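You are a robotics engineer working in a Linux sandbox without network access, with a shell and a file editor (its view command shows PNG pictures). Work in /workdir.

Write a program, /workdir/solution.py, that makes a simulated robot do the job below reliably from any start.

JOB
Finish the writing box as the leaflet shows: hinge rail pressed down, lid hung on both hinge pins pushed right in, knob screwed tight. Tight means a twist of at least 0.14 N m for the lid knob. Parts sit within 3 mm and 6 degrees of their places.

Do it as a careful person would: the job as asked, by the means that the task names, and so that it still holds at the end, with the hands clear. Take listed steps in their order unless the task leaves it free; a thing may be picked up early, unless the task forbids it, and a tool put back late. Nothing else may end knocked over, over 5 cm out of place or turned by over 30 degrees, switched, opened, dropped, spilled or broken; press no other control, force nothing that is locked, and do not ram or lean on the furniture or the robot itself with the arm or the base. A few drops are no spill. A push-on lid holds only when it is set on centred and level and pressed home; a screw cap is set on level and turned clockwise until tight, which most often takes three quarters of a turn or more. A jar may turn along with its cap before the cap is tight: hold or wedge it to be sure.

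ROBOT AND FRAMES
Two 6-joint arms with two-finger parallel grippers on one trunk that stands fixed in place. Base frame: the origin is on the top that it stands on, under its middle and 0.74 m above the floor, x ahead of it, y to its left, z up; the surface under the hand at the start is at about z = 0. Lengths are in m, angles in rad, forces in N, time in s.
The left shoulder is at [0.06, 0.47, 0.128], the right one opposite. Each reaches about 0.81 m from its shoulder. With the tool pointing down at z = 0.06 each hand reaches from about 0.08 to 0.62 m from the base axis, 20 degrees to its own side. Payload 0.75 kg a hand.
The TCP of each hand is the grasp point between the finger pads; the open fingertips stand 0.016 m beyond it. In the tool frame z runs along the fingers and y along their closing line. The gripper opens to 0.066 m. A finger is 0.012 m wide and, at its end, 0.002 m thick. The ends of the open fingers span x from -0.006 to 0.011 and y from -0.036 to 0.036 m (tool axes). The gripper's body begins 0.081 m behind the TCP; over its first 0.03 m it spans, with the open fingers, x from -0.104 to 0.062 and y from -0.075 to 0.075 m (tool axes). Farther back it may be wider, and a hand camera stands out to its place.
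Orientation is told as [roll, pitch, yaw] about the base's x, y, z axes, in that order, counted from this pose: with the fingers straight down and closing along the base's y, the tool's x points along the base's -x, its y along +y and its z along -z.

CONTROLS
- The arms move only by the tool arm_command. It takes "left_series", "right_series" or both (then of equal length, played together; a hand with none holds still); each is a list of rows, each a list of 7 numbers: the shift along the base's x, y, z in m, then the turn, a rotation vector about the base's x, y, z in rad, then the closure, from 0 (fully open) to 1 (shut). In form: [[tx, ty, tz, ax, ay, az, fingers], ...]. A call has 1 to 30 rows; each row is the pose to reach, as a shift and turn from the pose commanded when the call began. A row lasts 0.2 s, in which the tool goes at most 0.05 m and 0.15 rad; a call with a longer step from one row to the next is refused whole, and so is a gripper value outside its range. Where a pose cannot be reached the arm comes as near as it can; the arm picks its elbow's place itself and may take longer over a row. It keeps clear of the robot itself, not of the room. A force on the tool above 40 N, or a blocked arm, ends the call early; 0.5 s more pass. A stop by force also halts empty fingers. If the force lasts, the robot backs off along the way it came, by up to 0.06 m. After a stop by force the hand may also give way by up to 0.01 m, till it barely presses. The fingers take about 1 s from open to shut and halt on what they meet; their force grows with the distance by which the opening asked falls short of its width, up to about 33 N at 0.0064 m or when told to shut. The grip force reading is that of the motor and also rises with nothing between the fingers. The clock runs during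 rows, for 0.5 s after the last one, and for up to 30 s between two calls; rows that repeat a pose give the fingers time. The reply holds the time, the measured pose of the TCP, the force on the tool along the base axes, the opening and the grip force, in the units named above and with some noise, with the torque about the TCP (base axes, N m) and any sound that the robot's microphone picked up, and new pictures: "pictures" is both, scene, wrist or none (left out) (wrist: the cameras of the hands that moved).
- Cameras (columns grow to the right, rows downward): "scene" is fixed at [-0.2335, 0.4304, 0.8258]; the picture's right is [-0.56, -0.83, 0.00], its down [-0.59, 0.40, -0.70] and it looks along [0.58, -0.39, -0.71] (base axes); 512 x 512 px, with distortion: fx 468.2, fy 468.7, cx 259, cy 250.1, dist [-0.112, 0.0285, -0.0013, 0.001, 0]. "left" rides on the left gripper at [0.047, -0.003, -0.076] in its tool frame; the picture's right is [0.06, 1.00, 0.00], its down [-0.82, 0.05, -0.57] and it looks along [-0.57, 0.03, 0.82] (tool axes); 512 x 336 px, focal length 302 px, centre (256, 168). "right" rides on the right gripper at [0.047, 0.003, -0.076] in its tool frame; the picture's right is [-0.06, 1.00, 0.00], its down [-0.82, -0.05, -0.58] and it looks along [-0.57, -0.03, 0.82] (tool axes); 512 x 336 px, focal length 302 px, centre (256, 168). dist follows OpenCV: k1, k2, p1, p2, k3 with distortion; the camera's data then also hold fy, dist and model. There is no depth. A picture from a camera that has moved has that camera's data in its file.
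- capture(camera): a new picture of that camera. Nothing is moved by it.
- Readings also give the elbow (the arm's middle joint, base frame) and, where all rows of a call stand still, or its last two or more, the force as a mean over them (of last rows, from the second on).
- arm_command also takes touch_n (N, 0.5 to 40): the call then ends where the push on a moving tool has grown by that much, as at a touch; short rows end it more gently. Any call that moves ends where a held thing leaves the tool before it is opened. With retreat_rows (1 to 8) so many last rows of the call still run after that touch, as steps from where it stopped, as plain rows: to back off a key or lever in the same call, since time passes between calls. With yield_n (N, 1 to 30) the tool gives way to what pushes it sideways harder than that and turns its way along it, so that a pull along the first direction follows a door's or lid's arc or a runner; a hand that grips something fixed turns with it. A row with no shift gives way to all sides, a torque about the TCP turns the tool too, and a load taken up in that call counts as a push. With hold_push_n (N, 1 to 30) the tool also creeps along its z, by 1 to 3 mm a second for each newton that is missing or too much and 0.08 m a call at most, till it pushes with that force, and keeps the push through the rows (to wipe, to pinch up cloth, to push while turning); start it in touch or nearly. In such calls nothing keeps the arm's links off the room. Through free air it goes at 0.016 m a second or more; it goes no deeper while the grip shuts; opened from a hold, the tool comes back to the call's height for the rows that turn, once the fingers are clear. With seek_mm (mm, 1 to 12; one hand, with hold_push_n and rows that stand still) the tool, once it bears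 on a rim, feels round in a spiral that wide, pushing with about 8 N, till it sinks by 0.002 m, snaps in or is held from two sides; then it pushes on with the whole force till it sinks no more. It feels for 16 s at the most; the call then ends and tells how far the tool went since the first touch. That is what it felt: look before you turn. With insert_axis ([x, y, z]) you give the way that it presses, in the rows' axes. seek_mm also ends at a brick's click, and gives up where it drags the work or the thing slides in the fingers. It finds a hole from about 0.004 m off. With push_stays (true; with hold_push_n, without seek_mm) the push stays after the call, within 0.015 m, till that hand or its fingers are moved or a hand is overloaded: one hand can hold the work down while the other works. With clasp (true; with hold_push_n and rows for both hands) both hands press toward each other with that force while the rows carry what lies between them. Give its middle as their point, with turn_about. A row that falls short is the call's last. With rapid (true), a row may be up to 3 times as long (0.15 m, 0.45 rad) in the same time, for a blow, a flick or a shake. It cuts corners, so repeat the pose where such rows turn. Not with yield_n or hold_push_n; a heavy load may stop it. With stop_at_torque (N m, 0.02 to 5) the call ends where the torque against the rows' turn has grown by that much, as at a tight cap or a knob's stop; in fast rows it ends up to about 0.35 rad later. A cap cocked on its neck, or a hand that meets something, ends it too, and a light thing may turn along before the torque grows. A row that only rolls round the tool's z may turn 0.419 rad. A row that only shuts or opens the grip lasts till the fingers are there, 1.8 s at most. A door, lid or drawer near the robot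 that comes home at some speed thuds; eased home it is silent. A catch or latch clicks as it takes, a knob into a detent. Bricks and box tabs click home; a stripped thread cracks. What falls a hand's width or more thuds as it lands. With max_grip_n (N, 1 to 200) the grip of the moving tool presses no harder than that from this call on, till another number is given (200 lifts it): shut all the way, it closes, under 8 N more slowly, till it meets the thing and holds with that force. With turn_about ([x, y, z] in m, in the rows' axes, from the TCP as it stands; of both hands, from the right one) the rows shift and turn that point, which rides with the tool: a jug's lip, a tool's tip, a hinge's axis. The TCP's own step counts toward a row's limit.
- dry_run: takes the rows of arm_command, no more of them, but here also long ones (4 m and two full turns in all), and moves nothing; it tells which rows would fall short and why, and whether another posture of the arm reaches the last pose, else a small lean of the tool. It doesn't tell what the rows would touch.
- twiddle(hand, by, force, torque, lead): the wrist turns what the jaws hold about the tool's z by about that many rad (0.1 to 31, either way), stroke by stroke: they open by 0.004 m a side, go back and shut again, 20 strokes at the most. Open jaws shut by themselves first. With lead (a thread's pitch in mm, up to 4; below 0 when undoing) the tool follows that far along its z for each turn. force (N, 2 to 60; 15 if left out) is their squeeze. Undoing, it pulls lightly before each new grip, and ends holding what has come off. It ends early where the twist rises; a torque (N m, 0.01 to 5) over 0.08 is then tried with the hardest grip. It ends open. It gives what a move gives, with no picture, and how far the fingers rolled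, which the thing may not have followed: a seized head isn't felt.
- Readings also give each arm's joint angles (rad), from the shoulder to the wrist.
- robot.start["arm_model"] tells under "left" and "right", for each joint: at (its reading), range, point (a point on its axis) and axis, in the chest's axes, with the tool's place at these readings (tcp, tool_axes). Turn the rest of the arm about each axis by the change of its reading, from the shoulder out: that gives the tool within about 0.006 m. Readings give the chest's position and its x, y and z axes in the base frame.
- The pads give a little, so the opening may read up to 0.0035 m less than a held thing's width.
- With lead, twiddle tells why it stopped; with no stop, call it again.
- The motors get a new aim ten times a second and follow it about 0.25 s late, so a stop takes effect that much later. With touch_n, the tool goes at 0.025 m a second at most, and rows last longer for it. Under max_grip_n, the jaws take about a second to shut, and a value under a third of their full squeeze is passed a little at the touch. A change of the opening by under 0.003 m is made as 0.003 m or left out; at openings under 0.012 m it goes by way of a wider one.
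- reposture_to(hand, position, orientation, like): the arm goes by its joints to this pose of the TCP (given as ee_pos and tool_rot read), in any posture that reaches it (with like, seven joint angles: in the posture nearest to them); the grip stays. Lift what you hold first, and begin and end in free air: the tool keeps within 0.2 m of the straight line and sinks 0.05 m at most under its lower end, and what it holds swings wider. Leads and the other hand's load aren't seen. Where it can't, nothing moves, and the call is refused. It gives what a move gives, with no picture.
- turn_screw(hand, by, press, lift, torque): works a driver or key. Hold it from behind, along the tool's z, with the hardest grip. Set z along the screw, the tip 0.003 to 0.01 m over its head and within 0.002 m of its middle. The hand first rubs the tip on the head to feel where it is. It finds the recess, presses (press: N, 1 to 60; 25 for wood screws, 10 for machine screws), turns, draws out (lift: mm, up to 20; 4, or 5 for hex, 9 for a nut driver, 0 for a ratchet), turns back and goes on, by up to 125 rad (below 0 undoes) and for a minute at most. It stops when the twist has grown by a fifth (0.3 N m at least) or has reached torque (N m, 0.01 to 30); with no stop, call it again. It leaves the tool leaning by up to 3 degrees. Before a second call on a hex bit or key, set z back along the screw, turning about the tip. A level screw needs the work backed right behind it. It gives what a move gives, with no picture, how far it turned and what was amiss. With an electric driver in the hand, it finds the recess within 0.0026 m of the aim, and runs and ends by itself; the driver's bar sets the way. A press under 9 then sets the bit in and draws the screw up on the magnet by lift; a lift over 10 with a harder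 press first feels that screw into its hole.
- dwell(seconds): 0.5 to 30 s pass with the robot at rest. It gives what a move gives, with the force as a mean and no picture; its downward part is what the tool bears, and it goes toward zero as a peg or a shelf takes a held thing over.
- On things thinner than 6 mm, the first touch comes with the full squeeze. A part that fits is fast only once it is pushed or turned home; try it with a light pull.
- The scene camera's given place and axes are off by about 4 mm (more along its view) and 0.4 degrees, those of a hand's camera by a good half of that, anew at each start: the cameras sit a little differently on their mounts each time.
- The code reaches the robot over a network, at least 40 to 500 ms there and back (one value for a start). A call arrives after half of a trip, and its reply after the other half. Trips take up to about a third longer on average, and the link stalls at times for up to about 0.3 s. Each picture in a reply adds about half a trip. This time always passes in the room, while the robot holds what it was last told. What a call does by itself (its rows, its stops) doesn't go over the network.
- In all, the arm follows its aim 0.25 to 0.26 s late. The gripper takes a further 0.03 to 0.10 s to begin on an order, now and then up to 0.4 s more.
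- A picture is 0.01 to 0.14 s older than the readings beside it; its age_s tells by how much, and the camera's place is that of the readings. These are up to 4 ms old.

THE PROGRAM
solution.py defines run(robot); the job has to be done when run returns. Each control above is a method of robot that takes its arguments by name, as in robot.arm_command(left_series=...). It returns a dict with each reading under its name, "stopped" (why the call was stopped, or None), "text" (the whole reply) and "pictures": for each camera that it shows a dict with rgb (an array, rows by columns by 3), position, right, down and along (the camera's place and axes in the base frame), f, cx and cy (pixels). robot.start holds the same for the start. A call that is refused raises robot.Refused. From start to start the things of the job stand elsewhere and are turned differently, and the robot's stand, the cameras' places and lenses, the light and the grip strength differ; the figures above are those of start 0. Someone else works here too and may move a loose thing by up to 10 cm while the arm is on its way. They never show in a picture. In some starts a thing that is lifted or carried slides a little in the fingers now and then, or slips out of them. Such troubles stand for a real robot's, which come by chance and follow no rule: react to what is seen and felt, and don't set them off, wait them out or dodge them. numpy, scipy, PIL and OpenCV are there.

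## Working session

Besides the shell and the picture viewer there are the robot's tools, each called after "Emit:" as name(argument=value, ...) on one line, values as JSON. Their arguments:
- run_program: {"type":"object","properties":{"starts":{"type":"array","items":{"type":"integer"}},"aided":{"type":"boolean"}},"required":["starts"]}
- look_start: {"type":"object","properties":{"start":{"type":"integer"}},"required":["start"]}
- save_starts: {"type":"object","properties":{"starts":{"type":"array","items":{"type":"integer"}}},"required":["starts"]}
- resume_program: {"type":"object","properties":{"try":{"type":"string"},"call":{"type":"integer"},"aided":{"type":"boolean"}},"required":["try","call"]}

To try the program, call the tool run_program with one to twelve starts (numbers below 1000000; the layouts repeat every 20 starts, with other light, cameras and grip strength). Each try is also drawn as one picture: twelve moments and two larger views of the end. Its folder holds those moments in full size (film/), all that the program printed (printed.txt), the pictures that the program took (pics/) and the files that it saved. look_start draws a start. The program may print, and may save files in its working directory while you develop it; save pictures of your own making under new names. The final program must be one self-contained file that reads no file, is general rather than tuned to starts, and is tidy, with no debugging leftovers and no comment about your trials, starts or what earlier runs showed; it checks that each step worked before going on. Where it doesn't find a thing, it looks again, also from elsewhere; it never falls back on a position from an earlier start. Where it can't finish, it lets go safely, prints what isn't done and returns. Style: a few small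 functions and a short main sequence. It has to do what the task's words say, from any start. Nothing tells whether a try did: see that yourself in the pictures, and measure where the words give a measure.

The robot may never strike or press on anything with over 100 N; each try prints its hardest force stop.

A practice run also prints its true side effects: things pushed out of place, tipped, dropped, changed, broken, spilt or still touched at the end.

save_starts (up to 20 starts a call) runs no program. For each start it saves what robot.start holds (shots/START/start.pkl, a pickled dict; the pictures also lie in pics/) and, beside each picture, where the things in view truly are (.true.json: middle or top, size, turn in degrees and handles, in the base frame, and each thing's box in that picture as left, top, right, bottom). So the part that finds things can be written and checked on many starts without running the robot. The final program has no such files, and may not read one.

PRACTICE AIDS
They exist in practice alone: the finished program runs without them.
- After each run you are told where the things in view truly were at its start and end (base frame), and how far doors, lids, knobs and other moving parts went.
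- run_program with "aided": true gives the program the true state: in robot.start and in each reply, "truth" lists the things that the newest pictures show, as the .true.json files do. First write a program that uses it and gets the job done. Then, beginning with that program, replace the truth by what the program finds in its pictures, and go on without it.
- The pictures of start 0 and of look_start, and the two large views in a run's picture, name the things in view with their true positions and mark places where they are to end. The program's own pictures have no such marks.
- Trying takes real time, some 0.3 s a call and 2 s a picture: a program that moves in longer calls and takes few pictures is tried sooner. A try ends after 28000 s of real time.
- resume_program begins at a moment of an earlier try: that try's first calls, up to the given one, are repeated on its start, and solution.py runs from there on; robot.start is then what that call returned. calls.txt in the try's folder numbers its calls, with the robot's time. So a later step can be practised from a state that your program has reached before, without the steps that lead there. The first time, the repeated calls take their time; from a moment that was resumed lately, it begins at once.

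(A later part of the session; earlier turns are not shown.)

View /tmp/a.png

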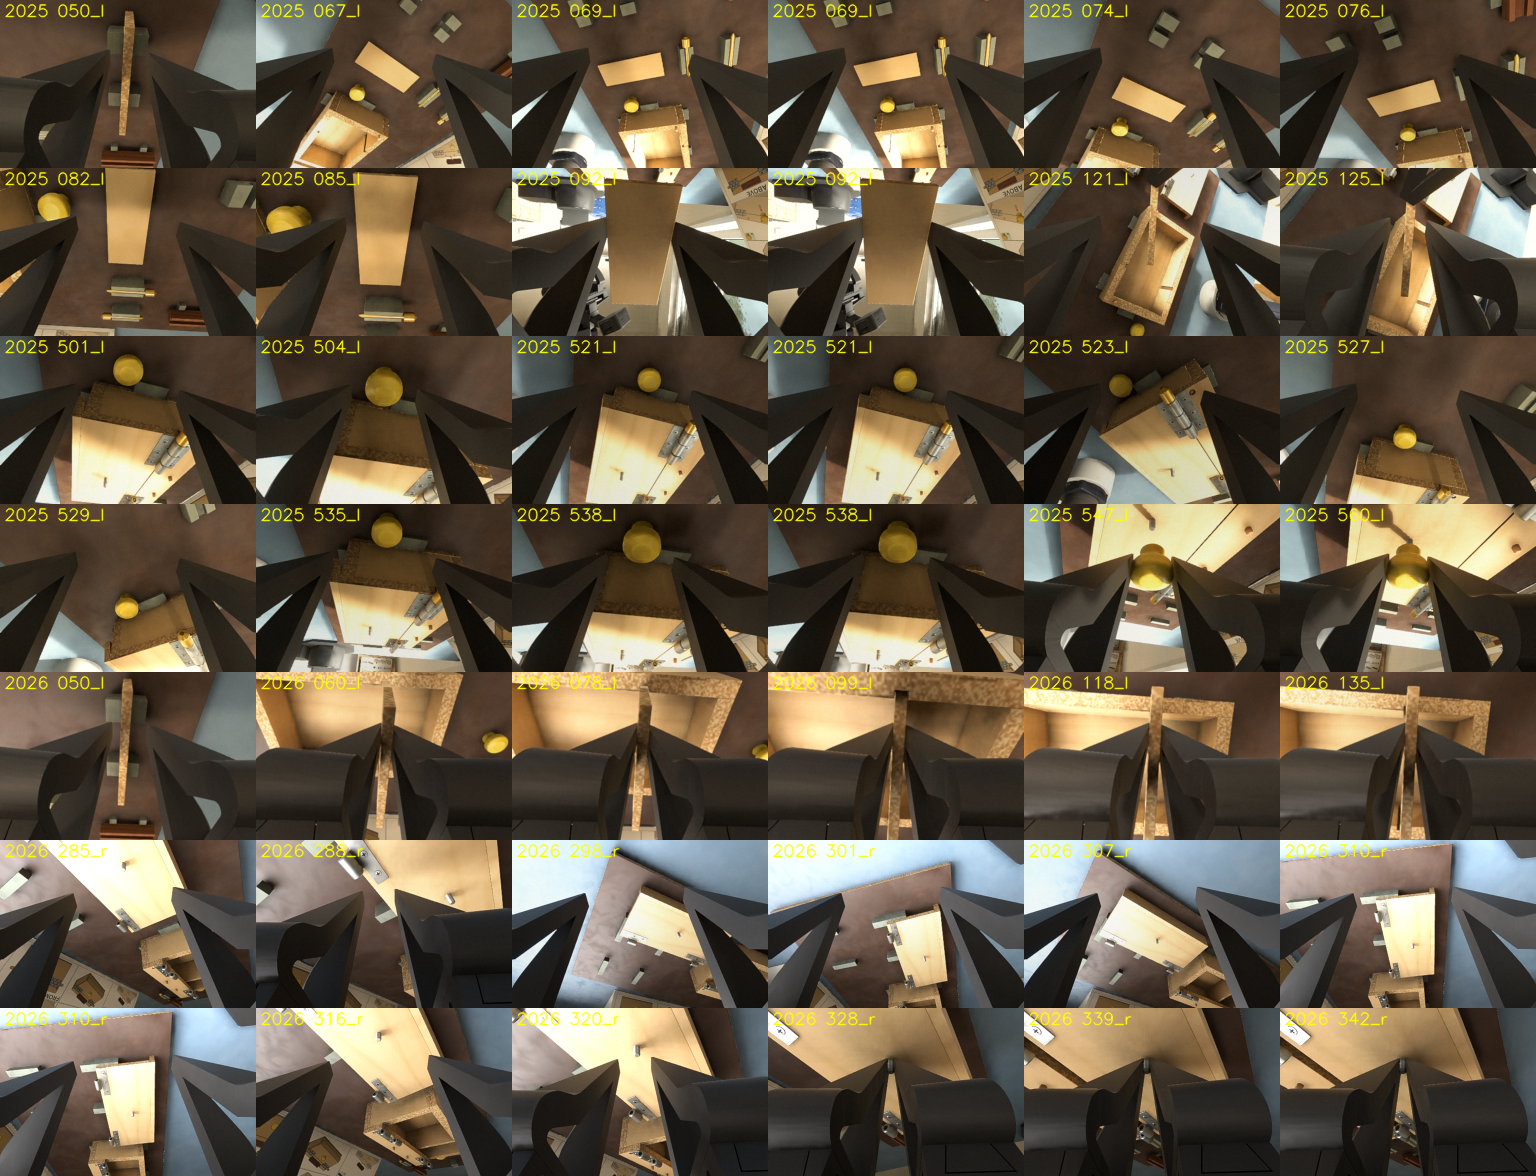

